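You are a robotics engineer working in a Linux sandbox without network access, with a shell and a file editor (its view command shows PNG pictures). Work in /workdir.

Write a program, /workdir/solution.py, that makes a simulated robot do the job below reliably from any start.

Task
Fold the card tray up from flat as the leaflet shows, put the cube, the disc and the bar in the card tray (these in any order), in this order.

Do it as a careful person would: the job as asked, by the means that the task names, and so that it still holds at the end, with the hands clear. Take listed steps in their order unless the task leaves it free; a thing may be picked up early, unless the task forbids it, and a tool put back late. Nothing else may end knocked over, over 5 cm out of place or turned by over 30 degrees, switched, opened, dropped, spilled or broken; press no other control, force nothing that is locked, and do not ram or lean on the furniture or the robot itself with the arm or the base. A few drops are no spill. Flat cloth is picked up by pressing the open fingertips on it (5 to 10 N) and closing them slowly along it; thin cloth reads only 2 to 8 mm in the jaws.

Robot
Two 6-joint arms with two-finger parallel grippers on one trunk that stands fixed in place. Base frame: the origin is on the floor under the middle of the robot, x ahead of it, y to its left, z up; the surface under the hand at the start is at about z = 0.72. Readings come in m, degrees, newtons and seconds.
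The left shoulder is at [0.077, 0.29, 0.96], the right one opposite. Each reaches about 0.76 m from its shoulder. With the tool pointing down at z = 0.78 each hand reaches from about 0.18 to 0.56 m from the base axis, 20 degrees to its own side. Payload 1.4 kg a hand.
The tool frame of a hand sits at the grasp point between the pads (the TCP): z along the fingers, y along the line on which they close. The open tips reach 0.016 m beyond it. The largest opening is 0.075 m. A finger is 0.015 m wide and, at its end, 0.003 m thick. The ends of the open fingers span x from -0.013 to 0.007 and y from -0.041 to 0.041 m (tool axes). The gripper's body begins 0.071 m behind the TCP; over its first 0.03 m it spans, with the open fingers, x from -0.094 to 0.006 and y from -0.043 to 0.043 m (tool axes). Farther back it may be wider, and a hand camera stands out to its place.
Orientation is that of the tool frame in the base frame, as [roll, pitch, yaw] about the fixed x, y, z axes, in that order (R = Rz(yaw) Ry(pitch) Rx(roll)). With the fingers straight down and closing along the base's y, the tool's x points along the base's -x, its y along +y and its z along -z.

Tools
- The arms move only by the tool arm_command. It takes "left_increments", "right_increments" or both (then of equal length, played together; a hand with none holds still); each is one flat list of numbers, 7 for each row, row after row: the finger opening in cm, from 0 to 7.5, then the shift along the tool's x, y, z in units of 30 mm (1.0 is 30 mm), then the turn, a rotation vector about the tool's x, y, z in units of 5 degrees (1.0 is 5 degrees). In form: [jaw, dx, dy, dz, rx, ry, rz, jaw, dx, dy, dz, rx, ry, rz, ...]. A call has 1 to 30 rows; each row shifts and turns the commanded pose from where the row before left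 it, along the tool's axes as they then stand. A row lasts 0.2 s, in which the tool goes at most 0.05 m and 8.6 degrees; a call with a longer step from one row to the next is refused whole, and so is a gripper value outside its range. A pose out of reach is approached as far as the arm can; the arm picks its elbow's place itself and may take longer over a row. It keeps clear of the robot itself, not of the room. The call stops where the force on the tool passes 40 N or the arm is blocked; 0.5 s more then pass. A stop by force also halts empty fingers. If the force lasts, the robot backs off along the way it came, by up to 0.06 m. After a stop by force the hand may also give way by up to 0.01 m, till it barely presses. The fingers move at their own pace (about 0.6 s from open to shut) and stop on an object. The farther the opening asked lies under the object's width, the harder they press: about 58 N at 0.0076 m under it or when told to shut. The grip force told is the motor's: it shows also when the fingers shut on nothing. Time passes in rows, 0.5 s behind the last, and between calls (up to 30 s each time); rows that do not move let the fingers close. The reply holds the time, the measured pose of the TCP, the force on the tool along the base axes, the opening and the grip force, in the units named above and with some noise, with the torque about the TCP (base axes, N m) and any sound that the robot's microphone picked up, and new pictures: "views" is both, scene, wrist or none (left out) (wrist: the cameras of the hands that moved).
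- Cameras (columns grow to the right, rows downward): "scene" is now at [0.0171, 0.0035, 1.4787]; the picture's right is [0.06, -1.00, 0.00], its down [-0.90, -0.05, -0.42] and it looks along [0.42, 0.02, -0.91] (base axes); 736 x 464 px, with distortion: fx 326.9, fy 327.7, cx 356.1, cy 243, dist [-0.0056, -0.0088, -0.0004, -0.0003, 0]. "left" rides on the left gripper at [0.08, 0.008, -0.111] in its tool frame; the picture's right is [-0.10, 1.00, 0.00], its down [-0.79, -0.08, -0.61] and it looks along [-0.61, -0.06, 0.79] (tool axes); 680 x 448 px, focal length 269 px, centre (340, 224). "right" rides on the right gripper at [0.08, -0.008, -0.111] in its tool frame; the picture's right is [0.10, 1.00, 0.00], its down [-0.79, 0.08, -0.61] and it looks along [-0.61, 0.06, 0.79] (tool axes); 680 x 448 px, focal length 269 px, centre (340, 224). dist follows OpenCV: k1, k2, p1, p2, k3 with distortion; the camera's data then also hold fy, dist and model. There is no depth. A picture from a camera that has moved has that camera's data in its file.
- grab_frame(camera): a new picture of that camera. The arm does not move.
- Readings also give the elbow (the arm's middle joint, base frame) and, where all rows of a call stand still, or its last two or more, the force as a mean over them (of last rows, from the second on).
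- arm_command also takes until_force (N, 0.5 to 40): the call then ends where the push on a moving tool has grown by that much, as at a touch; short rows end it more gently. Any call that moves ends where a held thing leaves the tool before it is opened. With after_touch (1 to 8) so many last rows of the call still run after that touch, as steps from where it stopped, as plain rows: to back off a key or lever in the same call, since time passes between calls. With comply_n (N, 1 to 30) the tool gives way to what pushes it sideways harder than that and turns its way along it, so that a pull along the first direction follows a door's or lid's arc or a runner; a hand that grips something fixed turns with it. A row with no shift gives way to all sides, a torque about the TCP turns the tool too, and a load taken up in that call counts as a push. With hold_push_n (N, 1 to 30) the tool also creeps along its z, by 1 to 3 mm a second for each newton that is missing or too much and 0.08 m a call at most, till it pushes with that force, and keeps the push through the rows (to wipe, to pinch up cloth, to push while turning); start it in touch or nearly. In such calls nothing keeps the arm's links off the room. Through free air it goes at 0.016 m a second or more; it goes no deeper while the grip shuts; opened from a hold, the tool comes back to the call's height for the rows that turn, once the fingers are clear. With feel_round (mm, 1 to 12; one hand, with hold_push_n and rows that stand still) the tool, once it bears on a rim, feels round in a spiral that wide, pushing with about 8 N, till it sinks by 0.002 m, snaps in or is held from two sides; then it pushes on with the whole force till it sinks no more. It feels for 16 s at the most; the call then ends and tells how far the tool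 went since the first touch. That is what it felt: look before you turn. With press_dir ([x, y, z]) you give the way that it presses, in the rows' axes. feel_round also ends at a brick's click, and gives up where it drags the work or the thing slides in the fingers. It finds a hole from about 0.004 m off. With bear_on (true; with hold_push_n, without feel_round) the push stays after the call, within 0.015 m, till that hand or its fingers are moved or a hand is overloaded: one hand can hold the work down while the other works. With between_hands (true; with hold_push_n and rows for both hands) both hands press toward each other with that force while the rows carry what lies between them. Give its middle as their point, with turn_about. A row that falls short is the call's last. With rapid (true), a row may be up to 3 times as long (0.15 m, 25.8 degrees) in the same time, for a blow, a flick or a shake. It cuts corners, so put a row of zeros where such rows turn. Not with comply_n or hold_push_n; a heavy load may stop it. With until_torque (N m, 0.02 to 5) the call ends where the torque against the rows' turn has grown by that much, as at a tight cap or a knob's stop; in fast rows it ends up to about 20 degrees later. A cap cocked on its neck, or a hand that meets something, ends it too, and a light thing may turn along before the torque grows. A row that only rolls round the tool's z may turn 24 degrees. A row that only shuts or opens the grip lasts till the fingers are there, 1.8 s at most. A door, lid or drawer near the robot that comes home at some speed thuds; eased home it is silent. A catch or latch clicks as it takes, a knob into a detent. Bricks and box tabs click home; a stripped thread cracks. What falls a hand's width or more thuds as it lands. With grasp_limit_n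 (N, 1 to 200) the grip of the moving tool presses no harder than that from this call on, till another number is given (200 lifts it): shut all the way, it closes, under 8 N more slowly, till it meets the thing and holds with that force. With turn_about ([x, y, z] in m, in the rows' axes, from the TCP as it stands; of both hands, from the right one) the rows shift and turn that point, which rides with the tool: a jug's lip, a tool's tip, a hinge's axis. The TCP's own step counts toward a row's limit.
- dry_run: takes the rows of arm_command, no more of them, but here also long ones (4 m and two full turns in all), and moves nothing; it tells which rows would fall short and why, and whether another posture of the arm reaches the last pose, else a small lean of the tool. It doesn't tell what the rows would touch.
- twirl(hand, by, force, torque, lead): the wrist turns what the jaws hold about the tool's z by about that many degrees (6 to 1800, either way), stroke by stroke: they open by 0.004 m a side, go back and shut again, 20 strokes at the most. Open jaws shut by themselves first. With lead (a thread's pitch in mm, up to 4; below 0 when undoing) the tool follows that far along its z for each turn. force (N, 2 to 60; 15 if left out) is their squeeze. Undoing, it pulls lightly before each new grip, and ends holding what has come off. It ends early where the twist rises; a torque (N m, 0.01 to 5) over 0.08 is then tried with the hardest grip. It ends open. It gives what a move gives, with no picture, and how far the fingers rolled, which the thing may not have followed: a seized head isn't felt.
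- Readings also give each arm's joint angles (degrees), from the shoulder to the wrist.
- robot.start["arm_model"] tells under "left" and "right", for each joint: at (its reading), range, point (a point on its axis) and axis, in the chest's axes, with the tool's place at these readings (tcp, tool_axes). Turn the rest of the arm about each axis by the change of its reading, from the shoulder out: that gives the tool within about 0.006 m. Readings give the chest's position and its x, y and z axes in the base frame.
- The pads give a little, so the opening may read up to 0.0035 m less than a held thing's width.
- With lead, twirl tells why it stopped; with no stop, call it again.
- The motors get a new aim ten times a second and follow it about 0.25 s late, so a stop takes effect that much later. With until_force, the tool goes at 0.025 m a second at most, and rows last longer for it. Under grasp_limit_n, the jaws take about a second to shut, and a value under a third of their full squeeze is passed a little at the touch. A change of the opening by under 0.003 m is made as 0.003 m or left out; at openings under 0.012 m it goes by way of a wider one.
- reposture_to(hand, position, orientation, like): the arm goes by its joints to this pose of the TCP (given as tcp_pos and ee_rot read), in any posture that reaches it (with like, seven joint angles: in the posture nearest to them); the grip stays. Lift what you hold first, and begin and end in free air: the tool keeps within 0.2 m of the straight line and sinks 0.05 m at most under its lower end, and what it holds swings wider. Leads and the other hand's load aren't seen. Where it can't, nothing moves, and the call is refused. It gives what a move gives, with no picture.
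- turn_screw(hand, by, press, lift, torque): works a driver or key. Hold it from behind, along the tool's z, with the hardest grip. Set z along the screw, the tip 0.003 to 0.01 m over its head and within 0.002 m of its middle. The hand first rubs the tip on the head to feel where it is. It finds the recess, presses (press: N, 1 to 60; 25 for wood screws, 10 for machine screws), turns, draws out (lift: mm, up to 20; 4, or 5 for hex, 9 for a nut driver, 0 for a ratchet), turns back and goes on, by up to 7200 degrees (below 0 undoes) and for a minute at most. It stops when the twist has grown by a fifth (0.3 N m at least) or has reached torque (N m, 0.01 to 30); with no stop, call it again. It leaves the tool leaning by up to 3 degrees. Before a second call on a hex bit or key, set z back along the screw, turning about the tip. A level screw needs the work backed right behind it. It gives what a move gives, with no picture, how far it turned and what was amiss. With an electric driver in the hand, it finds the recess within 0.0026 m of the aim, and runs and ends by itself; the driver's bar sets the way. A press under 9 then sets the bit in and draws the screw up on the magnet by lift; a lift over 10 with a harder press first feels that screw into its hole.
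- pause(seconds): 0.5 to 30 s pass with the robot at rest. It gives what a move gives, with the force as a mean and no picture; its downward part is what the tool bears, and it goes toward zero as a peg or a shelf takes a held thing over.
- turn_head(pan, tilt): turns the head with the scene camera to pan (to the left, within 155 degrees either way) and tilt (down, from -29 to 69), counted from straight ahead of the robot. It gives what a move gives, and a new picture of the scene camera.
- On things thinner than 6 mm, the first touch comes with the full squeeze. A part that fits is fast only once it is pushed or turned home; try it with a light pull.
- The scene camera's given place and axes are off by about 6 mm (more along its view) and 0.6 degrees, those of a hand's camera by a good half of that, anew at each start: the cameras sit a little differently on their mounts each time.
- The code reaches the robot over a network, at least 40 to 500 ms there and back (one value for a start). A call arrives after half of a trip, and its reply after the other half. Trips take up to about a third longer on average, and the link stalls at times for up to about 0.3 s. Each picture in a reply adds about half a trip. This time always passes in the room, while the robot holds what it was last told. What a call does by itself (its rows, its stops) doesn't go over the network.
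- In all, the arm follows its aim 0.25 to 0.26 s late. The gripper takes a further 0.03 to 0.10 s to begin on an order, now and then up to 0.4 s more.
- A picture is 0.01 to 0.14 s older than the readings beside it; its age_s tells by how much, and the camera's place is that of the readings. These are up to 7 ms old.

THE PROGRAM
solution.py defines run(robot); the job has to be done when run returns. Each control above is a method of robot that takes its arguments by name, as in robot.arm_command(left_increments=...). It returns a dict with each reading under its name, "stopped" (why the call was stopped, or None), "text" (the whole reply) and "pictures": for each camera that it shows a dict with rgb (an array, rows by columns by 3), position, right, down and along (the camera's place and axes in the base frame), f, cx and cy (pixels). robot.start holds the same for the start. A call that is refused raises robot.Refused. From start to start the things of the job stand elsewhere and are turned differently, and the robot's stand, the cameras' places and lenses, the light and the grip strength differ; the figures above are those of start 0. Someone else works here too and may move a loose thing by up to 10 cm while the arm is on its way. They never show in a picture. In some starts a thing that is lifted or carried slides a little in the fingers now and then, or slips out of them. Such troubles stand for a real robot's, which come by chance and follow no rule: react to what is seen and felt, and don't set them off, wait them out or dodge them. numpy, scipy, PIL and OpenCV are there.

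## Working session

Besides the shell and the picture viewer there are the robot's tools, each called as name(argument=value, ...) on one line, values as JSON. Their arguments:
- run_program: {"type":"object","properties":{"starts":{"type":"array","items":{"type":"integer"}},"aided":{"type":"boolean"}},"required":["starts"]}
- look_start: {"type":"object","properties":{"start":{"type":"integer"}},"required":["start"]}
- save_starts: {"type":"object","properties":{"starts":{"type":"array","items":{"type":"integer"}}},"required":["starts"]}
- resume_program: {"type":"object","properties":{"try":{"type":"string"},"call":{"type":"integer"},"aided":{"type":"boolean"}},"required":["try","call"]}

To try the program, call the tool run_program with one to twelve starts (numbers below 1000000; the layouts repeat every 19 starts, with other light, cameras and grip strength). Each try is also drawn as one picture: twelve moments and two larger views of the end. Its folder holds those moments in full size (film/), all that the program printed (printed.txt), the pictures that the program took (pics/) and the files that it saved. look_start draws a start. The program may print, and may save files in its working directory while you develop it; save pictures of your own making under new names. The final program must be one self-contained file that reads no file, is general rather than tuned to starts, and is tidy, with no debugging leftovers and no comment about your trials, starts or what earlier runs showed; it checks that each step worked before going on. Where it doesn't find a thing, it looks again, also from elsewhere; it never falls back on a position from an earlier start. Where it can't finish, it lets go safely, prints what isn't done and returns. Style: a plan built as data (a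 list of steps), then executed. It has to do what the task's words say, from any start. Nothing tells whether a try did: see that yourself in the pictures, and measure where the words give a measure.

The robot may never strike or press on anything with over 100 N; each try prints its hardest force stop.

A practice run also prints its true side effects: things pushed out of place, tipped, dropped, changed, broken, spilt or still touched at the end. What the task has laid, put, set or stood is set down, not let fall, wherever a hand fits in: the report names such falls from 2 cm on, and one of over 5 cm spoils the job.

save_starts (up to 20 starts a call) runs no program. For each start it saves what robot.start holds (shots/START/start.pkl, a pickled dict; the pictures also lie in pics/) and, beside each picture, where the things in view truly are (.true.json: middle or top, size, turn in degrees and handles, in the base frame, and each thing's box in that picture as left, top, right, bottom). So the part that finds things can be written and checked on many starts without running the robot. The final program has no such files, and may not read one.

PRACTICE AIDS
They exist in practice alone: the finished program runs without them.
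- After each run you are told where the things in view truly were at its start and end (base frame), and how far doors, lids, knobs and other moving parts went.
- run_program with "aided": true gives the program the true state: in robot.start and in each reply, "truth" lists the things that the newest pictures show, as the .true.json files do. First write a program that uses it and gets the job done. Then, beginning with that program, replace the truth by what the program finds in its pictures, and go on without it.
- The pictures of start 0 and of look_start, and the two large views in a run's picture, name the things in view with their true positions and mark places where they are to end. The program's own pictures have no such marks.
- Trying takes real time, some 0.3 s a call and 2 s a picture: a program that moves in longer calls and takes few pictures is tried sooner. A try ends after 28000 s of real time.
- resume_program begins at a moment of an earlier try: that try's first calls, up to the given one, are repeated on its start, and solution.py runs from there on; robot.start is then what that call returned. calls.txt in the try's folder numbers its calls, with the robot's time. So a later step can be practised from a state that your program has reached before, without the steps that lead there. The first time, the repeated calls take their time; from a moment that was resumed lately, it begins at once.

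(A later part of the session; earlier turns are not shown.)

```bash
cd /workdir/dev; ls -la; wc -l f*.py dh.py; cat mk.sh
```

```text
total 972
drwxr-xr-x 2 agent agent   4096 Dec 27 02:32 .
drwxr-xr-x 9 agent agent   4096 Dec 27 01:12 ..
-rw-r--r-- 1 agent agent   4045 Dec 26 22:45 arm0.py
-rw-r--r-- 1 agent agent   1358 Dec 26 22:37 base.py
-rw-r--r-- 1 agent agent  68067 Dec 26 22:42 cal.pkl
-rw-r--r-- 1 agent agent   2170 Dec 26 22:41 cal1.py
-rw-r--r-- 1 agent agent   2927 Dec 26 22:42 cal2.py
-rw-r--r-- 1 agent agent 503702 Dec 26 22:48 cal3.pkl
-rw-r--r-- 1 agent agent   3230 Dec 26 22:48 cal3.py
-rw-r--r-- 1 agent agent   3214 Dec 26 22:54 cal4.py
-rw-r--r-- 1 agent agent   3131 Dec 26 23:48 chain2.py
-rw-r--r-- 1 agent agent   6348 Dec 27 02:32 dh.py
-rw-r--r-- 1 agent agent    409 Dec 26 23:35 dry.py
-rw-r--r-- 1 agent agent   1471 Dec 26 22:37 e1.py
-rw-r--r-- 1 agent agent    589 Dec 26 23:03 e10.py
-rw-r--r-- 1 agent agent   1523 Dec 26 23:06 e11.py
-rw-r--r-- 1 agent agent   1579 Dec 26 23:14 e12.py
-rw-r--r-- 1 agent agent   1559 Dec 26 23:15 e13.py
-rw-r--r-- 1 agent agent   1196 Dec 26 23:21 e14.py
-rw-r--r-- 1 agent agent   2325 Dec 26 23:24 e15.py
-rw-r--r-- 1 agent agent   2111 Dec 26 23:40 e16.py
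-rw-r--r-- 1 agent agent   1056 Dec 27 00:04 e17.py
-rw-r--r-- 1 agent agent   1307 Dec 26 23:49 e18.py
-rw-r--r-- 1 agent agent    932 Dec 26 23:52 e19.py
-rw-r--r-- 1 agent agent   1917 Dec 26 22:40 e2.py
-rw-r--r-- 1 agent agent   1877 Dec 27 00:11 e20.py
-rw-r--r-- 1 agent agent    942 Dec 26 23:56 e21.py
-rw-r--r-- 1 agent agent   1337 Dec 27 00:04 e22.py
-rw-r--r-- 1 agent agent   4626 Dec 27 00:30 e23.py
-rw-r--r-- 1 agent agent   1402 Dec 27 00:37 e24.py
-rw-r--r-- 1 agent agent   1235 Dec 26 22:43 e3.py
-rw-r--r-- 1 agent agent    155 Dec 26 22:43 e4.py
-rw-r--r-- 1 agent agent    965 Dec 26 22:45 e5.py
-rw-r--r-- 1 agent agent    831 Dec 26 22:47 e6.py
-rw-r--r-- 1 agent agent    113 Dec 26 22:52 e7.py
-rw-r--r-- 1 agent agent   1738 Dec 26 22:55 e8.py
-rw-r--r-- 1 agent agent   1509 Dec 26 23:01 e9.py
-rw-r--r-- 1 agent agent    259 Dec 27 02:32 ed.py
-rw-r--r-- 1 agent agent   3369 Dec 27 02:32 f1_base.py
-rw-r--r-- 1 agent agent   6869 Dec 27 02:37 f2_things.py
-rw-r--r-- 1 agent agent  13957 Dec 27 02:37 f3_see.py
-rw-r--r-- 1 agent agent  10882 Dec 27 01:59 f4_arm.py
-rw-r--r-- 1 agent agent   8524 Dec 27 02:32 f5_move.py
-rw-r--r-- 1 agent agent  13718 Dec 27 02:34 f6_folds.py
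-rw-r--r-- 1 agent agent   4957 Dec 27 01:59 f7_plan.py
-rw-r--r-- 1 agent agent  15568 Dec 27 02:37 f8_job.py
-rw-r--r-- 1 agent agent    749 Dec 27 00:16 fake.py
-rw-r--r-- 1 agent agent   2887 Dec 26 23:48 fit2.py
-rw-r--r-- 1 agent agent   1149 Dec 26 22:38 geo1.py
-rw-r--r-- 1 agent agent   1729 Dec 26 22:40 kin.py
-rw-r--r-- 1 agent agent   1186 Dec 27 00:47 leaflets.pkl
-rw-r--r-- 1 agent agent   1732 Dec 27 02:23 lg.py
-rw-r--r-- 1 agent agent   1363 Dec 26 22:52 map1.py
-rwxr-xr-x 1 agent agent    407 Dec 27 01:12 mk.sh
-rw-r--r-- 1 agent agent    929 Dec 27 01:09 mkworlds.py
-rw-r--r-- 1 agent agent   1237 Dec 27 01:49 mkworlds2.py
-rw-r--r-- 1 agent agent    964 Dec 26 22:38 mont.py
-rw-r--r-- 1 agent agent    686 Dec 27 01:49 old_crease.py
-rw-r--r-- 1 agent agent   1602 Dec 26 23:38 plate1.py
-rw-r--r-- 1 agent agent    270 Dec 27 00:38 r.py
-rw-r--r-- 1 agent agent   1069 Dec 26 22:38 rect.py
-rw-r--r-- 1 agent agent    526 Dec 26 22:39 rect2.py
-rw-r--r-- 1 agent agent   8689 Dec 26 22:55 s_arm.py
-rw-r--r-- 1 agent agent   2922 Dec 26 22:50 s_base.py
-rw-r--r-- 1 agent agent   7458 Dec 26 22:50 s_view.py
-rw-r--r-- 1 agent agent   1860 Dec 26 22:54 t_apex.py
-rw-r--r-- 1 agent agent    858 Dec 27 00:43 t_col.py
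-rw-r--r-- 1 agent agent   1418 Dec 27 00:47 t_fit.py
-rw-r--r-- 1 agent agent    680 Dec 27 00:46 t_leaf.py
-rw-r--r-- 1 agent agent   2513 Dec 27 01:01 t_map.py
-rw-r--r-- 1 agent agent   1779 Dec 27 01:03 t_parts.py
-rw-r--r-- 1 agent agent   2938 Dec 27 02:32 t_plan.py
-rw-r--r-- 1 agent agent   2317 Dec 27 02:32 t_refit.py
-rw-r--r-- 1 agent agent    892 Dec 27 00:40 t_room.py
-rw-r--r-- 1 agent agent   1082 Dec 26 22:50 t_tips.py
-rw-r--r-- 1 agent agent    892 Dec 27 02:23 tab.py
-rw-r--r-- 1 agent agent   3963 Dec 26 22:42 vis0.py
-rw-r--r-- 1 agent agent  11229 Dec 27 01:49 worlds.pkl
-rw-r--r-- 1 agent agent    971 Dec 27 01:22 x1.py
-rw-r--r-- 1 agent agent   5187 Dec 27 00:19 xp.py
  125 f1_base.py
  161 f2_things.py
  252 f3_see.py
  205 f4_arm.py
  150 f5_move.py
  255 f6_folds.py
   89 f7_plan.py
  303 f8_job.py
   12 fake.py
   38 fit2.py
   98 dh.py
 1688 total
#!/bin/bash
# ./mk.sh            -> the final program;  ./mk.sh 'SETTINGS' [files] -> with the dev harness
cd /workdir/dev; cat f1_base.py f2_things.py f3_see.py f4_arm.py f5_move.py f6_folds.py f7_plan.py f8_job.py > ../solution.py
if [ $# -gt 0 ]; then cat dh.py >> ../solution.py; echo "$1" >> ../solution.py; shift; for f in $@; do cat $f >> ../solution.py; done; fi
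python -m py_compile ../solution.py
```

```bash
cd /workdir/dev; cat f1_base.py f2_things.py
```

```text
"""Folds a card tray up from its flat blank and puts a cube, a disc and a bar in it.

World places are in metres in the robot's base frame. Places on the tray are in millimetres in the tray's frame:
x runs along the tray toward the end that is being closed, y across it, z up from the table. Angles are degrees.
"""
import re
from collections import defaultdict
from contextlib import contextmanager, suppress
from copy import copy
from dataclasses import dataclass, replace
from functools import partial
from itertools import cycle, product

import cv2
import numpy as np
from scipy.ndimage import map_coordinates
from scipy.optimize import least_squares
from scipy.spatial import ConvexHull
from scipy.spatial.transform import Rotation

HANDS = ('left', 'right')
TABLE = 0.72
UP = np.array([0.0, 0.0, 1.0])


class Trouble(Exception):
    """An action did not go as planned."""


# ---------------------------------------------------------------------------------------------------- geometry

def sin(degrees):
    return np.sin(np.radians(degrees))


def cos(degrees):
    return np.cos(np.radians(degrees))


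def turn(axis, degrees):
    """The turn about x, y or z (0, 1, 2), for one angle or an array of them."""
    c, s = cos(degrees), sin(degrees)
    R = np.zeros(np.shape(degrees) + (3, 3))
    i, j = (axis + 1) % 3, (axis + 2) % 3
    R[..., axis, axis], R[..., i, i], R[..., j, j], R[..., j, i], R[..., i, j] = 1, c, c, s, -s
    return R


rx, ry, rz = (partial(turn, axis) for axis in range(3))


def rot(vector):
    return cv2.Rodrigues(np.radians(vector))[0]


def rotvec(R):
    return Rotation.from_matrix(R).as_rotvec(degrees=True)


def apply(R, v):
    return (R @ np.asarray(v, float)[..., None])[..., 0]


def norm(v):
    return np.linalg.norm(v, axis=-1)


def unit(v):
    return v / (norm(v)[..., None] + 1e-12)


def atan2(y, x):
    return np.degrees(np.arctan2(y, x))


def wrap(degrees, period=360):
    return (degrees + period / 2) % period - period / 2


def tool(heading, tilt=0, roll=0):
    """Tool axes from the hand's heading, the fingers' lean toward it, and their lean to its left."""
    return rz(heading) @ ry(-np.asarray(tilt)) @ rx(roll) @ np.diag([-1.0, 1.0, -1.0])


def grid(*axes):
    return np.stack(np.meshgrid(*axes, indexing='ij'), -1).reshape(-1, len(axes))


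def cuboid(*half):
    return grid(*[(-h, h) for h in half])


class Frame:
    """A place (x, y) and a yaw on the table, or an array of them; its own coordinates are millimetres."""

    def __init__(self, pose):
        self.pose = np.array(pose, float)
        self.origin, self.yaw = self.pose * (1, 1, 0) + UP * TABLE, self.pose[..., 2]
        self.R = rz(self.yaw)

    def world(self, points):
        offsets = np.asarray(points) @ self.R.swapaxes(-1, -2) / 1000
        return offsets + (self.origin if self.pose.ndim == 1 else self.origin[:, None])

    def local(self, points):
        return (points - self.origin) @ self.R * 1000


WORLD = Frame((0, 0, 0))


@dataclass
class Box:
    centre: np.ndarray
    axes: np.ndarray
    half: np.ndarray

    def distance(self, points):
        beyond = np.abs((points - self.centre) @ self.axes) - self.half
        return norm(np.maximum(beyond, 0)) + np.minimum(beyond.max(-1), 0)


SHELF = Box(np.array([0.0, 0.0, 0.825]), np.eye(3), np.array([0.158, 0.5, 0.033]))      # the robot's own


# ---------------------------------------------------------------------------------------------------- the things

CARD = 3.0                                          # the card's thickness
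SIDE, WALL = 61.5, 53.4                             # a long wall's crease and its width
EAR = 94.9                                          # an ear's crease
END_CREASES = {'outer': 98.3, 'top': 151.3, 'inner': 158.15}
SIGNS = (1, -1)


def blank_panels():
    """The blank's convex panels, each with its outline and the creases that carry it."""
    def strip(x0, y0, x1, y1):
        return [(x0, -y0), (x1, -y1), (x1, y1), (x0, y0)]

    panels = [(strip(-98.3, SIDE, 98.3, SIDE), [])]
    for side in SIGNS:
        panels.append((np.array([(-EAR, SIDE), (EAR, SIDE), (EAR, 114.9), (-EAR, 114.9)]) * (1, side), [('wall', side)]))
    for end in SIGNS:
        creases = [(name, end) for name in END_CREASES]
        strips = strip(98.3, 63, 151.3, 63), strip(151.3, 59.5, 158.15, 59), strip(158.15, 59, 209.7, 56)
        panels += [(np.array(outline) * (end, 1), creases[:k + 1]) for k, outline in enumerate(strips)]
        for side in SIGNS:
            ear = np.array([(EAR, 65), (152.8, 66), (152.8, 96.9), (127.8, 110.7), (EAR, 112.9)])
            tab = np.array(strip(209.7, 11, 212.5, 11)) + (0, 32.5)
            panels += [(ear * (end, side), [('wall', side), ('ear', end, side)]), (tab * (end, side), creases)]
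    return [(np.array([(x, y, z) for z in (0, CARD) for x, y in outline]), creases) for outline, creases in panels]


class Thing:
    """A thing on the table, as convex solids that its frame places."""
    size, droop = None, 0                           # droop: how many mm its far side hangs down when it is carried

    def __init__(self, pose, angles=None):
        self.frame, self.angles = Frame(pose), dict(angles or {})

    def changed(self, shift=0, angles=None):
        thing = copy(self)
        thing.frame, thing.angles = Frame(self.frame.pose + shift), {**self.angles, **(angles or {})}
        return thing

    def corners(self):
        return cuboid(*self.size / 2) + UP * self.size[2] / 2

    def solids(self):
        return [np.arange(len(self.corners()))]

    def top(self):
        return self.frame.world(self.corners() * (1, 1, 0) + UP * self.size[2])

    def points(self):
        return self.frame.world(self.corners())

    def boxes(self):
        return [Box(self.frame.world(UP * self.size[2] / 2), self.frame.R, self.size / 2000)]

    def cloud(self):
        """Points spread over the thing, in its own frame."""
        return np.concatenate([self.corners() * (share, 1, 1) for share in (1, 0.35)])


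class Cube(Thing):
    name, size, period, black = 'cube', np.array([33.0, 33.0, 33.0]), 90, True


class Bar(Thing):
    name, size, period, black = 'bar', np.array([70.0, 18.0, 18.0]), 180, False


class Disc(Thing):
    name, size, period, black = 'disc', np.array([46.0, 46.0, 20.0]), 15, False

    def corners(self):
        around, z = grid(np.arange(0, 360, 15), (0, self.size[2])).T
        return np.stack([cos(around) * self.size[0] / 2, sin(around) * self.size[0] / 2, z], -1)


class Table(Thing):
    """The convex hull of places (x, y) on the table top."""

    def __init__(self, places):
        super().__init__((0, 0, 0))
        self.hull = ConvexHull(places)

    def corners(self):
        return self.hull.points[self.hull.vertices] @ np.eye(2, 3) * 1000

    def inside(self, points):
        """How many mm from the edge the points lie."""
        return -1000 * (points[..., :2] @ self.hull.equations[:, :2].T + self.hull.equations[:, 2]).max(-1)


class Leaflet(Thing):
    """The sign with the instructions: a sheet that leans back, toward +y, on a strut."""

    def corners(self):
        return np.array([(-210, 0, 0), (210, 0, 0), (210, 0, 297), (-210, 0, 297)]) @ rx(-27).T

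    def boxes(self):
        sheet = Box(self.frame.world(rx(-27) @ (0, 30, 148)), self.frame.R @ rx(-27), np.array([0.21, 0.03, 0.15]))
        return [sheet, Box(self.frame.world((0, 150, 120)), self.frame.R, np.array([0.21, 0.05, 0.12]))]


class Tray(Thing):
    """The card, with an angle for each crease, and marks for the walls that were seen square and the ends that are locked."""
    droop, marks, PANELS = 25, frozenset(), blank_panels()
    FLAT = np.concatenate([corners for corners, _ in PANELS])
    SOLIDS = np.split(np.arange(len(FLAT)), np.cumsum([len(corners) for corners, _ in PANELS])[:-1])
    # Each crease with the coordinate that it crosses, that coordinate's sign and its place; outermost first.
    CREASES = {**{(name, end): (0, end, END_CREASES[name]) for name in ('inner', 'top', 'outer') for end in SIGNS},
               **{('ear', end, side): (0, end, EAR) for end in SIGNS for side in SIGNS},
               **{('wall', side): (1, side, SIDE) for side in SIGNS}}

    def __init__(self, pose, angles=None):
        super().__init__(pose, angles or dict.fromkeys(self.CREASES, 0.0))

    def marked(self, *marks):
        tray = self.changed()
        tray.marks = self.marks | set(marks)
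        tray.angles.update(dict.fromkeys(tray.fixed(), 89.5))
        return tray

    def fixed(self):
        """The creases that the locked ends hold square."""
        ends = [end for end in SIGNS if ('locked', end) in self.marks]
        return [c for c in self.CREASES if ends and (c[0] == 'wall' or c[1] in ends)]

    def corners(self):
        corners = self.FLAT.copy()
        for crease, (i, sign, place) in self.CREASES.items():
            k = CARRIED[crease]
            bent = (sign * corners[k, i] - place + 1j * (corners[k, 2] - CARD / 2)) * np.exp(1j * np.radians(self.angles[crease]))
            corners[k, i], corners[k, 2] = sign * (bent.real + place), bent.imag + CARD / 2
        return corners

    def solids(self):
        return self.SOLIDS

    def boxes(self):
        points, boxes = self.points(), []
        for solid in self.SOLIDS:
            P = points[solid]
            up, along = unit(P[len(P) // 2] - P[0]), unit(P[-1] - P[len(P) // 2])
            axes = np.stack([along, np.cross(up, along), up], -1)
            low, high = (P @ axes).min(0), (P @ axes).max(0)
            boxes.append(Box(axes @ (low + high) / 2, axes, (high - low) / 2))
        return boxes

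    def cloud(self):
        corners, points = self.corners(), []
        for solid in self.SOLIDS:
            a, b, *_, c, d = corners[solid[:len(solid) // 2]]
            u, v = grid(*[np.linspace(0, 1, 2 + int(norm(e - a) / 30)) for e in (b, d)]).T[..., None]
            points.append((a + u * (b - a)) * (1 - v) + (d + u * (c - d)) * v)
        return np.concatenate(points)


CARRIED = {crease: np.concatenate([solid for solid, (_, creases) in zip(Tray.SOLIDS, Tray.PANELS) if crease in creases])
           for crease in Tray.CREASES}
PARTS = (Bar, Cube, Disc)
```

```bash
cd /workdir/dev; cat f3_see.py f4_arm.py
```

```text
# ---------------------------------------------------------------------------------------------------- seeing

class View:
    """A picture with its camera. In its hue, grey is 0, the table is near -1 and the card near +1.

    The camera's colour cast is judged from the hues of all its pictures so far, which are counted in tally.
    """

    def __init__(self, picture, tally):
        self.pos = np.array(picture['position'], float)
        self.R = Rotation.from_matrix(np.array([picture[k] for k in ('right', 'down', 'along')]).T).as_matrix()
        self.f = np.array([picture['f'], picture.get('fy', picture['f'])])
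        self.c = np.array([picture['cx'], picture['cy']]) - 0.5
        self.dist, self.zoom = picture.get('dist'), self.f[0] * 0.005 / (self.pos[2] - TABLE)     # pixels for 5 mm
        smooth = cv2.GaussianBlur(picture['rgb'].astype(np.float32), (0, 0), 0.7)
        self.light = smooth.mean(2)
        hue = (smooth[..., 0] - smooth[..., 2]) / (smooth[..., 0] + smooth[..., 2] + 8)
        tally += np.convolve(np.histogram(hue[self.light > 40], len(tally), (-0.505, 0.505))[0], [1, 2, 3, 2, 1], 'same')
        cast = max(range(-10, 16), key=lambda k: tally[29 + k] * (tally[72 + k] + 100)) / 100
        self.hue = (hue - cast) / 0.215
        self.open = np.ones(hue.shape, np.float32)

    def project(self, points, pos=None, R=None):
        d = (points - (self.pos if pos is None else pos)) @ (self.R if R is None else R)
        z = np.maximum(d[..., 2], 0.02)
        x, y = d[..., 0] / z, d[..., 1] / z
        if self.dist is not None:
            k1, k2, p1, p2, k3 = self.dist
            r = np.minimum(x * x + y * y, 3.0)
            g = 1 + r * (k1 + r * (k2 + r * k3))
            x, y = x * g + 2 * p1 * x * y + p2 * (r + 2 * x * x), y * g + p1 * (r + 2 * y * y) + 2 * p2 * x * y
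        return np.stack([x, y], -1) * self.f + self.c

    @staticmethod
    def at(image, uv):
        return map_coordinates(image, [uv[..., 1], uv[..., 0]], order=1)

    def from_above(self, image, xs, ys, height=0.0):
        points = grid(xs, ys, [TABLE + height])
        return self.at(image, self.project(points)).reshape(len(xs), len(ys))

    def hide(self, centres, radii):
        """Leaves out what these balls cover."""
        depths = (centres - self.pos) @ self.R[:, 2]
        for uv, radius, depth in zip(self.project(centres), radii, depths):
            if depth > radius + 0.03:
                cv2.circle(self.open, tuple(int(k) for k in uv), int(1.1 * self.f[0] * radius / depth), 0, -1)

    def hide_shelf(self):
        """Leaves out what lies behind the robot's own shelf."""
        rays = np.insert((np.dstack(np.indices(self.hue.shape)[::-1]) - self.c) / self.f, 2, 1, -1) @ self.R.T
        for z in SHELF.centre[2] + SHELF.half[2] * np.array(SIGNS):
            self.open[(rays[..., 2] < 0) & (self.pos[0] + (z - self.pos[2]) * rays[..., 0] / np.minimum(rays[..., 2], -1e-3) < SHELF.half[0])] = 0

    def outline(self, thing, points=None):
        """The thing's silhouette, and for each of its solids the corners that bound it."""
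        uv = self.project(thing.points() if points is None else points).astype(np.float32)
        mask, hulls = np.zeros(self.hue.shape, np.uint8), []
        for solid in thing.solids():
            hulls.append(solid[cv2.convexHull(uv[solid], returnPoints=False)[:, 0]])
            cv2.fillConvexPoly(mask, (uv[hulls[-1]] * 16).astype(np.int32), 1, shift=4)
        return mask, hulls

    def card(self):
        return np.clip((self.hue - 0.2) / 0.7, -1, 1) * self.open

    def paper(self):
        white = self.light > 1.35 * np.median(self.light[self.hue < -0.6])
        return np.where(self.hue > 0.5, 0.2, np.where(white & (self.hue > -0.5), 1, -0.7)).astype(np.float32) * self.open

    def part(self, kind):
        """Evidence of a black or a light grey part."""
        small = cv2.resize(self.light, None, fx=1 / self.zoom, fy=1 / self.zoom, interpolation=cv2.INTER_AREA).astype(np.uint8)
        shade = self.light / (cv2.resize(cv2.medianBlur(small, 31), self.light.shape[::-1]) + 1.0)
        grey, black = (0.55 - np.abs(self.hue)) / 0.3, np.minimum(0.72 - shade, 0.6 - self.hue) / 0.15
        evidence = np.maximum(black, np.minimum(grey, (1 - shade) / 0.15)) if kind.black else np.minimum(grey, -black)
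        return np.clip(evidence, -1, 1).astype(np.float32) * self.open

    def without(self, boxes):
        """A mask of what these boxes leave free."""
        mask = np.ones(self.hue.shape, np.uint8)
        for box in boxes:
            uv = self.project(box.centre + cuboid(*box.half + 0.003) @ box.axes.T)
            cv2.fillConvexPoly(mask, cv2.convexHull(uv.astype(np.int32)), 0)
        return mask


def table_top(view):
    """The part of the table top that the view shows, as a convex hull."""
    xs, ys = np.arange(0.1, 1.0, 0.005), np.arange(-0.7, 0.5, 0.005)
    hue = view.from_above(view.hue * view.open, xs, ys)
    coloured = cv2.morphologyEx((np.abs(hue) > 0.55).astype(np.uint8), cv2.MORPH_CLOSE, np.ones((3, 3)))
    labels = cv2.connectedComponents(cv2.morphologyEx(coloured, cv2.MORPH_OPEN, np.ones((5, 5))))[1]
    blue = (hue < -0.55) & (labels > 0)
    if blue.sum() < 1000:
        raise Trouble('the table is not in view')
    return Table(grid(xs, ys)[(blue & (labels == np.bincount(labels[blue]).argmax())).ravel()])


def covered(evidence, thing, points=None):
    """How much evidence the thing's silhouette covers, over pairs of a view and an image of evidence."""
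    points, total = thing.points() if points is None else points, 0.0
    for view, image in evidence:
        mask = view.outline(thing, points)[0]
        total += cv2.mean(image, mask)[0] * cv2.countNonZero(mask)
    return total


def fitness(view, image, thing):
    """The evidence that a thing covers. A part's sides mirror what lies around, so only its top counts against it."""
    if not isinstance(thing, PARTS):
        return partial(covered, [(view, image)])
    fitting, against = [(view, np.maximum(image, 0))], [(view, np.minimum(image, 0) + np.maximum(image, 0) / 2)]
    return lambda part: covered(fitting, part) / 2 + covered(against, part, part.top())


def climb(score, thing, sizes=(16, 8, 4, 2, 1)):
    """Shifts and turns a thing in ever smaller steps while its score grows."""
    best, lever = score(thing), norm(thing.corners()[:, :2]).max()
    for size in sizes:
        for _ in range(12):
            before = best
            for step, sign in product((*thing.frame.R.T[:2] / 1000, UP * 70 / lever), SIGNS):
                trial = thing.changed(sign * size * step)
                best, thing = max((best, thing), (score(trial), trial), key=lambda pair: pair[0])
            if best == before:
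                break
    return thing


def sample(evidence, tray, spreads):
    """Draws trays around a guess, and again around the best of them, until they agree on what covers most evidence."""
    rng, size = np.random.default_rng(0), 3 + len(spreads)
    best = rng.normal(size=(100, size)) * 0.6
    best[0] = 0
    for _ in range(12):
        drawn = np.vstack([best[:5], rng.multivariate_normal(best.mean(0), 1.3 * np.cov(best.T) + 1e-3 * np.eye(size), 120)])
        best = drawn[np.argsort([30 * x @ x - covered(evidence, varied(tray, spreads, x)) for x in drawn])[:25]]
    return varied(tray, spreads, best[0])


def varied(tray, spreads, x):
    """The tray shifted, turned and bent by multiples of what is to be expected."""
    return tray.changed(x[:3] * (0.015, 0.015, 5), {c: tray.angles[c] + k * spread for k, (c, spread) in zip(x[3:], spreads.items())})


def search(view, image, thing, span, yaws):
    """Slides the thing's silhouette, seen from above, over the evidence.

    Gives the thing at its best place and its score there: 1 if it covers evidence alone and has none around it.
    """
    extent, (x0, y0, _) = thing.corners(), thing.frame.pose
    cell, half, height = norm(extent).max() / 40000 + 0.001, 52, extent[:, 2].mean() / 1000
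    steps, near = (np.arange(-n, n + 1) * cell for n in (half + round(span / cell), half))
    evidence, found = view.from_above(image, x0 + steps, y0 + steps, height), []
    for yaw in yaws:
        turned = thing.changed(UP * yaw)
        shape = view.from_above(view.outline(turned)[0].astype(np.float32), x0 + near, y0 + near, height)
        rim = cv2.dilate(shape, np.ones((7, 7))) - shape
        template = 0.7 * shape / (shape.sum() + 1) - 0.3 * rim / (rim.sum() + 1)
        _, score, _, (j, i) = cv2.minMaxLoc(cv2.matchTemplate(evidence, template, cv2.TM_CCORR))
        found.append((turned.changed((steps[i + half], steps[j + half], 0)), score))
    return max(found, key=lambda pair: pair[1])


def locate(view, image, thing, span, yaws):
    """Searches, searches again from the place found, which changes the perspective, and climbs."""
    thing, score = search(view, image, search(view, image, thing, span, yaws)[0], 0.03, (-4, 0, 4))
    return climb(fitness(view, image, thing), thing, sizes=(8, 4, 2, 1)), score


def trace(view, tray, reach):
    """Finds the card's edge in a picture near its expected silhouette.

    Gives the weights of the tray's corners for each point of the edge, where each point was seen, the edge's normal
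    there, and the number of points that should have been seen.
    """
    points = tray.points()
    (mask, hulls), corners = view.outline(tray), view.project(points)
    weights, normals, one = [], [], np.eye(len(points))
    for hull in hulls:
        for a, b in zip(hull, np.roll(hull, -1)):
            count = int(norm(points[b] - points[a]) / 0.007)
            share = ((np.arange(count) + 1) / (count + 1))[:, None]
            weights.append(one[a] * (1 - share) + one[b] * share)
            normals.append(np.tile(unit(corners[b] - corners[a])[::-1] * (1, -1), (count, 1)))
    weights, normals = np.concatenate(weights), np.concatenate(normals)
    uv = view.project(weights @ points)
    free = np.all([(view.at(mask.astype(np.float32), uv + k * normals) < 0.1) & (view.at(view.open, uv + k * normals) > 0.9)
                   for k in (2, 4, 6)], 0)
    weights, normals, uv = weights[free], normals[free], uv[free]
    s = np.arange(-reach - 3, reach + 3.1, 0.5)
    hue = view.at(view.hue, uv[:, None] + s[None, :, None] * normals[:, None])
    inner, outer, step, s = hue[:, :-12], hue[:, 12:], hue[:, 4:-8] - hue[:, 8:-4], s[6:-6]
    score = step * ((inner > 0.6) & (outer < 0.3)) * (1 - 0.5 * (s / (reach + 1)) ** 2)
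    i, k = np.arange(len(uv)), score.argmax(1)
    near = np.clip(k[:, None] + np.arange(-3, 4), 0, len(s) - 1)
    slope = np.maximum(step[i[:, None], near], 1e-3) ** 2
    shift = (slope * s[near]).sum(1) / slope.sum(1)
    found = score[i, k] > 0.35
    return weights[found], (uv + shift[:, None] * normals)[found], normals[found], len(uv)


def refine(views, tray, spreads, reaches=(8, 5, 3, 3)):
    """Fits the tray's place and creases to its edges; gives it with the share of its edge that was seen in place."""
    posed, x = partial(varied, tray, spreads), np.zeros(3 + len(spreads))

    def misses(x):
        points = posed(x).points()
        return np.concatenate([((view.project(weights @ points) - seen) * normals).sum(1)
                               for view, (weights, seen, normals, _) in zip(views, traces)] + [2 * x])

    for reach in reaches:
        traces = [trace(view, posed(x), reach) for view in views]
        x = least_squares(misses, x, loss='soft_l1', f_scale=max(0.6, reach / 5), diff_step=None, max_nfev=8).x
    return posed(x), (np.abs(misses(x)[:-len(x)]) < 2).sum() / max(40, sum(t[3] for t in traces))


def fit_tray(views, tray, outcomes, span, yaws):
    """The tray that fits the views best, near its last place and with any of the outcomes; the last view shows it whole."""
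    angles, evidence = tray.angles, [(view, view.card()) for view in views]
    spreads = {c: 2 for c in angles if abs(angles[c]) > 5} | {c: 4 for c in angles if c[0] == 'ear' and angles['wall', c[2]] > 57}
    spreads |= {c: 12 for c in angles if c[0] == 'wall' and angles[c] > 57} | dict.fromkeys(outcomes[0], 20)
    spreads = {c: spread for c, spread in spreads.items() if c not in tray.fixed()}
    found = [climb(partial(covered, evidence), search(*evidence[-1], tray.changed(0, outcome), span, yaws)[0], sizes=(4, 2)) for outcome in outcomes]
    loose = {crease: spread for crease, spread in spreads.items() if spread > 5}
    return refine(views, sample(evidence, max(found, key=partial(covered, evidence)), loose), spreads)


def fingertip(light, guess):
    """Where the dark point of a finger lies in a picture, within some pixels of a guess."""
    zoom, half = 4, 26
    u0, v0 = np.round(guess).astype(int) - half
    patch = cv2.resize(light[v0:v0 + 2 * half, u0:u0 + 2 * half], None, fx=zoom, fy=zoom, interpolation=cv2.INTER_CUBIC)
    dark, bright = np.percentile(patch, 4), np.percentile(patch, 60)
    for _ in range(2):
        labels, boxes = cv2.connectedComponentsWithStats((patch < (dark + bright) / 2).astype(np.uint8))[1:3]
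        rising = [k for k in range(1, len(boxes)) if boxes[k, 1] + boxes[k, 3] == len(patch) and boxes[k, 1] > 0]
        if not rising or bright < 1.25 * dark:
            return None
        finger = labels == max(rising, key=lambda k: boxes[k, 4])
        top = finger.any(1).argmax()
        rows, point = finger[top + 4 * zoom:top + 10 * zoom], slice(top + 20 * zoom)
        if not len(rows) or not 3 * zoom < rows.sum(1).mean() < 16 * zoom:
            return None
        grown, shrunk = (f(finger.astype(np.uint8), np.ones((5 * zoom, 5 * zoom))) > 0 for f in (cv2.dilate, cv2.erode))
        dark = np.median(patch[point][shrunk[point]]) if shrunk[point].any() else dark
        bright = np.median(patch[~grown])
    u = np.nonzero(finger[top + 2 * zoom:top + 6 * zoom])[1].mean()
    return np.array([u0 + (u + 0.5) / zoom - 0.5, v0 + top / zoom - 0.5])


# ---------------------------------------------------------------------------------------------------- the arms

OPEN = 75.0
TIP = np.array([0.005, 0.0, 0.016])                 # between the points of the fingers, in tool axes
# Balls (x, y, z, radius) that cover the left hand, in tool axes: the finger on its +y side, shut, and its body.
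FINGER = np.array([(0.001, 0.003, 0.011, 0.004), (-0.005, 0.006, -0.004, 0.009), (-0.015, 0.008, -0.025, 0.016),
                   (-0.027, 0.008, -0.046, 0.022)])
BODY = np.array([(0.087, 0.008, -0.122, 0.019), (0.045, 0, -0.125, 0.014), (-0.044, 0, -0.09, 0.04),
                 (-0.044, 0, -0.13, 0.04), (-0.044, 0, -0.18, 0.04),
                 *[(x, y, -0.066, 0.012) for x in (-0.005, -0.045, -0.085) for y in (-0.053, 0.053)]])
WRIST = np.array([(0, 0, -0.071, 0.05), (-0.067, 0, 0, 0.038)])
RADII = np.concatenate([FINGER[:, 3], FINGER[:, 3], BODY[:, 3], WRIST[:, 3], [0.045] * 3])
FINGERS = 2 * len(FINGER)
SWING = {'left': (-90, 4), 'right': (-45, 90)}      # the arms stay in front of the robot
PARKED = {'left': np.array([-10.0, -22, 122, 68, 90, 0]), 'right': np.array([-25.0, -22, 122, 68, 90, 0])}


class Chain:
    """The six joints of an arm, sized from the model that the robot gives. Takes one pose or arrays of them."""
    USED = [0, 1, 3, 4, 5, 6]

    def __init__(self, start, hand):
        model, chest = start['arm_model'][hand], UP * round(start['chest position'][2], 3)
        sense = np.array([np.sign(model['axis'][0][2]), 1, 1, 1, 1, 1])
        q = np.array(model['at'])[self.USED] * sense
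        self.range = np.sort(np.array(model['range'])[self.USED] * sense[:, None])
        self.range[0] = SWING[hand]
        points = np.array(model['point'])[self.USED] + chest
        self.foot = np.array([*points[0, :2], points[1, 2]])
        shoulder, elbow, wrist, centre = (points[1:5] - self.foot) @ rz(q[0])
        self.out, self.upper, self.fore = shoulder[0], norm(elbow - shoulder), norm(wrist - elbow)
        self.bend = atan2(*(wrist - elbow)[::2]) - q[1] - q[2]
        self.drop, self.hand = (centre - wrist) @ ry(q[1:4].sum())[:, 2], np.zeros(3)
        self.hand = np.array(model['tool_axes']) @ (model['tcp'] + chest - self.forward(q)[0])

    def forward(self, q):
        """The TCP, the tool's axes, the places of shoulder, elbow, wrist and wrist centre, and the wrist's axes."""
        q = np.moveaxis(q, -1, 0)
        swing = rz(q[0])
        places = [self.foot + self.out * swing[..., 0]]
        for length, angle in ((self.upper, q[1]), (self.fore, q[1] + q[2] + self.bend), (self.drop, q[1:4].sum(0))):
            link = swing @ ry(angle)
            places.append(places[-1] + length * link[..., 2])
        R = link @ rx(q[4] - 90) @ rz(q[5])
        return places[-1] + R @ self.hand, R, np.stack(places, -2), link

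    def inverse(self, p, R):
        """The joint angles for a pose, and a measure of the reach that is left (below 0: out of reach)."""
        centre = p - R @ self.hand - self.foot
        swing = atan2(centre[..., 1], centre[..., 0])
        M = rz(-swing) @ R
        pitch = atan2(M[..., 0, 2], M[..., 2, 2]) % 360
        r = norm(centre[..., :2]) - self.out - self.drop * sin(pitch)
        z = centre[..., 2] - self.drop * cos(pitch)
        stretch = (r * r + z * z - self.upper ** 2 - self.fore ** 2) / (2 * self.upper * self.fore)
        elbow = np.degrees(np.arccos(np.clip(stretch, -1, 1)))
        lift = atan2(r, z) - atan2(self.fore * sin(elbow), self.upper + self.fore * cos(elbow))
        q = np.stack([swing, lift, elbow - self.bend, pitch - lift - elbow + self.bend,
                      np.degrees(np.arccos(np.clip(M[..., 1, 2], -1, 1))), atan2(M[..., 1, 0], M[..., 1, 1])], -1)
        return q, (1 - stretch) * 120

    def sag_torques(self, q):
        """What the arm's weight puts on its second to fifth joint."""
        _, R, places, link = self.forward(q)
        centres = np.concatenate([(places[..., 1:, :] + places[..., :-1, :]) / 2,
                                  places[..., 3:, :] + 0.11 * R[..., None, :, 2]], -2)
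        borne = np.triu(np.ones((4, 4))) * (15, 10, 8, 7)
        levers = borne @ centres - borne.sum(1)[:, None] * places
        axes = link.swapaxes(-1, -2)[..., [1, 1, 1, 0], :]
        return axes[..., 1] * levers[..., 0] - axes[..., 0] * levers[..., 1]


class Arm:
    """Turns an arm's readings into true poses, and true poses into aims.

    Its errors are the joints' offsets, the shift and tilt of its foot, the sag of four joints, and the shift and turn of
    its camera.
    """
    USUAL = np.concatenate([np.zeros(11), [0.04, 0.08, 0.5, 0.5], np.zeros(6)])
    SPREAD = np.array([1.5] * 3 + [2.5] * 3 + [0.005] * 3 + [0.8] * 2 + [0.04, 0.08, 0.4, 0.5] + [0.004] * 3 + [0.35] * 3)

    def __init__(self, start, hand):
        self.hand, self.chain, self.errors = hand, Chain(start, hand), self.USUAL
        self.body = BODY[:, :3] * (1, 1 if hand == 'left' else -1, 1)
        self.read(start)
        self.aim, self.jaw, self.tally = self.q, min(self.width, OPEN), np.zeros(101)
        self.lens = self.view(start['pictures'][hand]).mount

    def read(self, reply):
        R = Rotation.from_euler('xyz', reply[f'{self.hand}_ee_rot'], degrees=True).as_matrix()
        self.q = self.chain.inverse(np.array(reply[f'{self.hand}_tcp_pos']), R)[0]
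        self.push, self.grip = reply[f'{self.hand}_ft_force'][2], reply[f'{self.hand}_grip_force']
        self.width = reply[f'{self.hand}_gripper_width'] * 1000

    def joint_errors(self, errors, torques):
        return errors[:6] + (errors[11:15] * torques) @ np.eye(6)[1:5]

    def true(self, q, errors=None, torques=None):
        """What the chain gives, where it truly is at these joint readings."""
        errors = self.errors if errors is None else errors
        bent = self.joint_errors(errors, self.chain.sag_torques(q) if torques is None else torques)
        p, R, places, link = self.chain.forward(q + bent)
        tilt, foot = rot([*errors[9:11], 0]), self.chain.foot
        return (p - foot) @ tilt.T + foot + errors[6:9], tilt @ R, (places - foot) @ tilt.T + foot + errors[6:9], tilt @ link

    def solve(self, p, R):
        """The joint aims for true poses of the TCP, and the degrees that they have to spare."""
        tilt, foot = rot([*self.errors[9:11], 0]), self.chain.foot
        q, spare = self.chain.inverse((p - foot - self.errors[6:9]) @ tilt + foot, tilt.T @ R)
        q = q - self.joint_errors(self.errors, self.chain.sag_torques(q))
        return q, np.minimum(spare, self.spare(q))

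    def spare(self, q):
        return np.minimum(q - self.chain.range[:, 0], self.chain.range[:, 1] - q).min(-1)

    def tip(self, q):
        p, R = self.true(q)[:2]
        return p + R @ TIP, R

    def balls(self, q, jaw):
        """The centres of the balls that cover hand and forearm."""
        p, R, places, link = self.true(q)
        finger = FINGER[:, :3] + np.multiply.outer(jaw, [(0, 0.0005, 0)])
        hand = [p[..., None, :] + part @ R.swapaxes(-1, -2) for part in (finger, finger * (1, -1, 1), self.body)]
        wrist = places[..., 3:, :] + WRIST[:, :3] @ link.swapaxes(-1, -2)
        forearm = np.array([(3, 0), (2, 1), (1, 2)]) / 3 @ places[..., 1:3, :]
        return np.concatenate([*hand, wrist, forearm], -2)

    def room(self, q, jaw, boxes, others=None):
        """How many mm the arm keeps from the table (but for its fingers), from boxes and from the other arm's balls."""
        balls = self.balls(q, jaw)
        gaps = [(balls[..., FINGERS:, 2] - RADII[FINGERS:]).min(-1) - TABLE + 0.004, (SHELF.distance(balls) - RADII).min(-1) - 0.01]
        gaps += [(box.distance(balls) - RADII).min(-1) for box in boxes]
        if others is not None:
            gaps.append((norm(balls[..., None, :] - others[..., None, :, :]) - RADII - RADII[:, None]).min((-1, -2)) - 0.012)
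        return np.min(gaps, 0) * 1000

    def view(self, picture):
        """A view of the hand's camera, from where that camera truly is."""
        view, (p, R) = View(picture, self.tally), self.chain.forward(self.q)[:2]
        view.q, view.torques, view.width = self.q, self.chain.sag_torques(self.q), self.width
        view.mount = R.T @ (view.pos - p), R.T @ view.R
        view.pos, view.R = self.camera(view, self.errors)
        return view

    @staticmethod
    def mount(view, errors):
        return view.mount[0] + errors[15:18], rot(errors[18:21]) @ view.mount[1]

    def camera(self, view, errors):
        p, R = self.true(view.q, errors, view.torques)[:2]
        pos, axes = self.mount(view, errors)
        return p + R @ pos, R @ axes

    def fingertips(self, view, errors):
        """Where the hand's camera should see the points of the fingers."""
        return view.project(np.array([TIP + (0, side * (view.width / 2000 + 0.0025), 0) for side in SIGNS]), *self.mount(view, errors))


class Head:
    """The scene camera. Its errors are a shift and a turn."""
    USUAL, SPREAD = np.zeros(6), np.array([0.005, 0.005, 0.008, 0.5, 0.5, 0.5])

    def __init__(self):
        self.errors, self.tally = self.USUAL, np.zeros(101)

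    def view(self, picture):
        view = View(picture, self.tally)
        view.mount = view.pos, view.R
        view.pos, view.R = self.camera(view, self.errors)
        return view

    @staticmethod
    def camera(view, errors):
        return view.mount[0] + errors[:3], rot(errors[3:]) @ view.mount[1]


def calibrate(edges, tips, tray):
    """Fits the errors of arms and head, and the blank's place, to edges (carrier, view, trace) and fingertips (arm, view, pixels).

    Gives the blank and how many pixels the edges of each view still miss it by.
    """
    carriers = list(dict.fromkeys(carrier for carrier, _, _ in edges))
    ends = np.cumsum([3] + [len(carrier.USUAL) for carrier in carriers])

    def unpack(x):
        shift, *parts = np.split(x, ends[:-1])
        return {c: c.USUAL + c.SPREAD * part for c, part in zip(carriers, parts)}, tray.changed(shift * (0.02, 0.02, 2))

    def edge_misses(errors, moved):
        points = moved.points()
        return [((view.project(weights @ points, *carrier.camera(view, errors[carrier])) - seen) * normals).sum(1)
                for carrier, view, (weights, seen, normals, _) in edges]

    def misses(x):
        errors, moved = unpack(x)
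        fingers = [5 * (arm.fingertips(view, errors[arm]) - seen).ravel() for arm, view, seen in tips if arm in errors]
        return np.concatenate([5 * m / (1 + m * m / 4) ** 0.25 / len(m) ** 0.5 for m in edge_misses(errors, moved)] + fingers + [x])

    errors, moved = unpack(least_squares(misses, np.zeros(ends[-1]), method='lm', max_nfev=14 * ends[-1], ftol=1e-4).x)
    for carrier in carriers:
        carrier.errors = errors[carrier]
    return moved, np.array([np.median(np.abs(m)) for m in edge_misses(errors, moved)])
```

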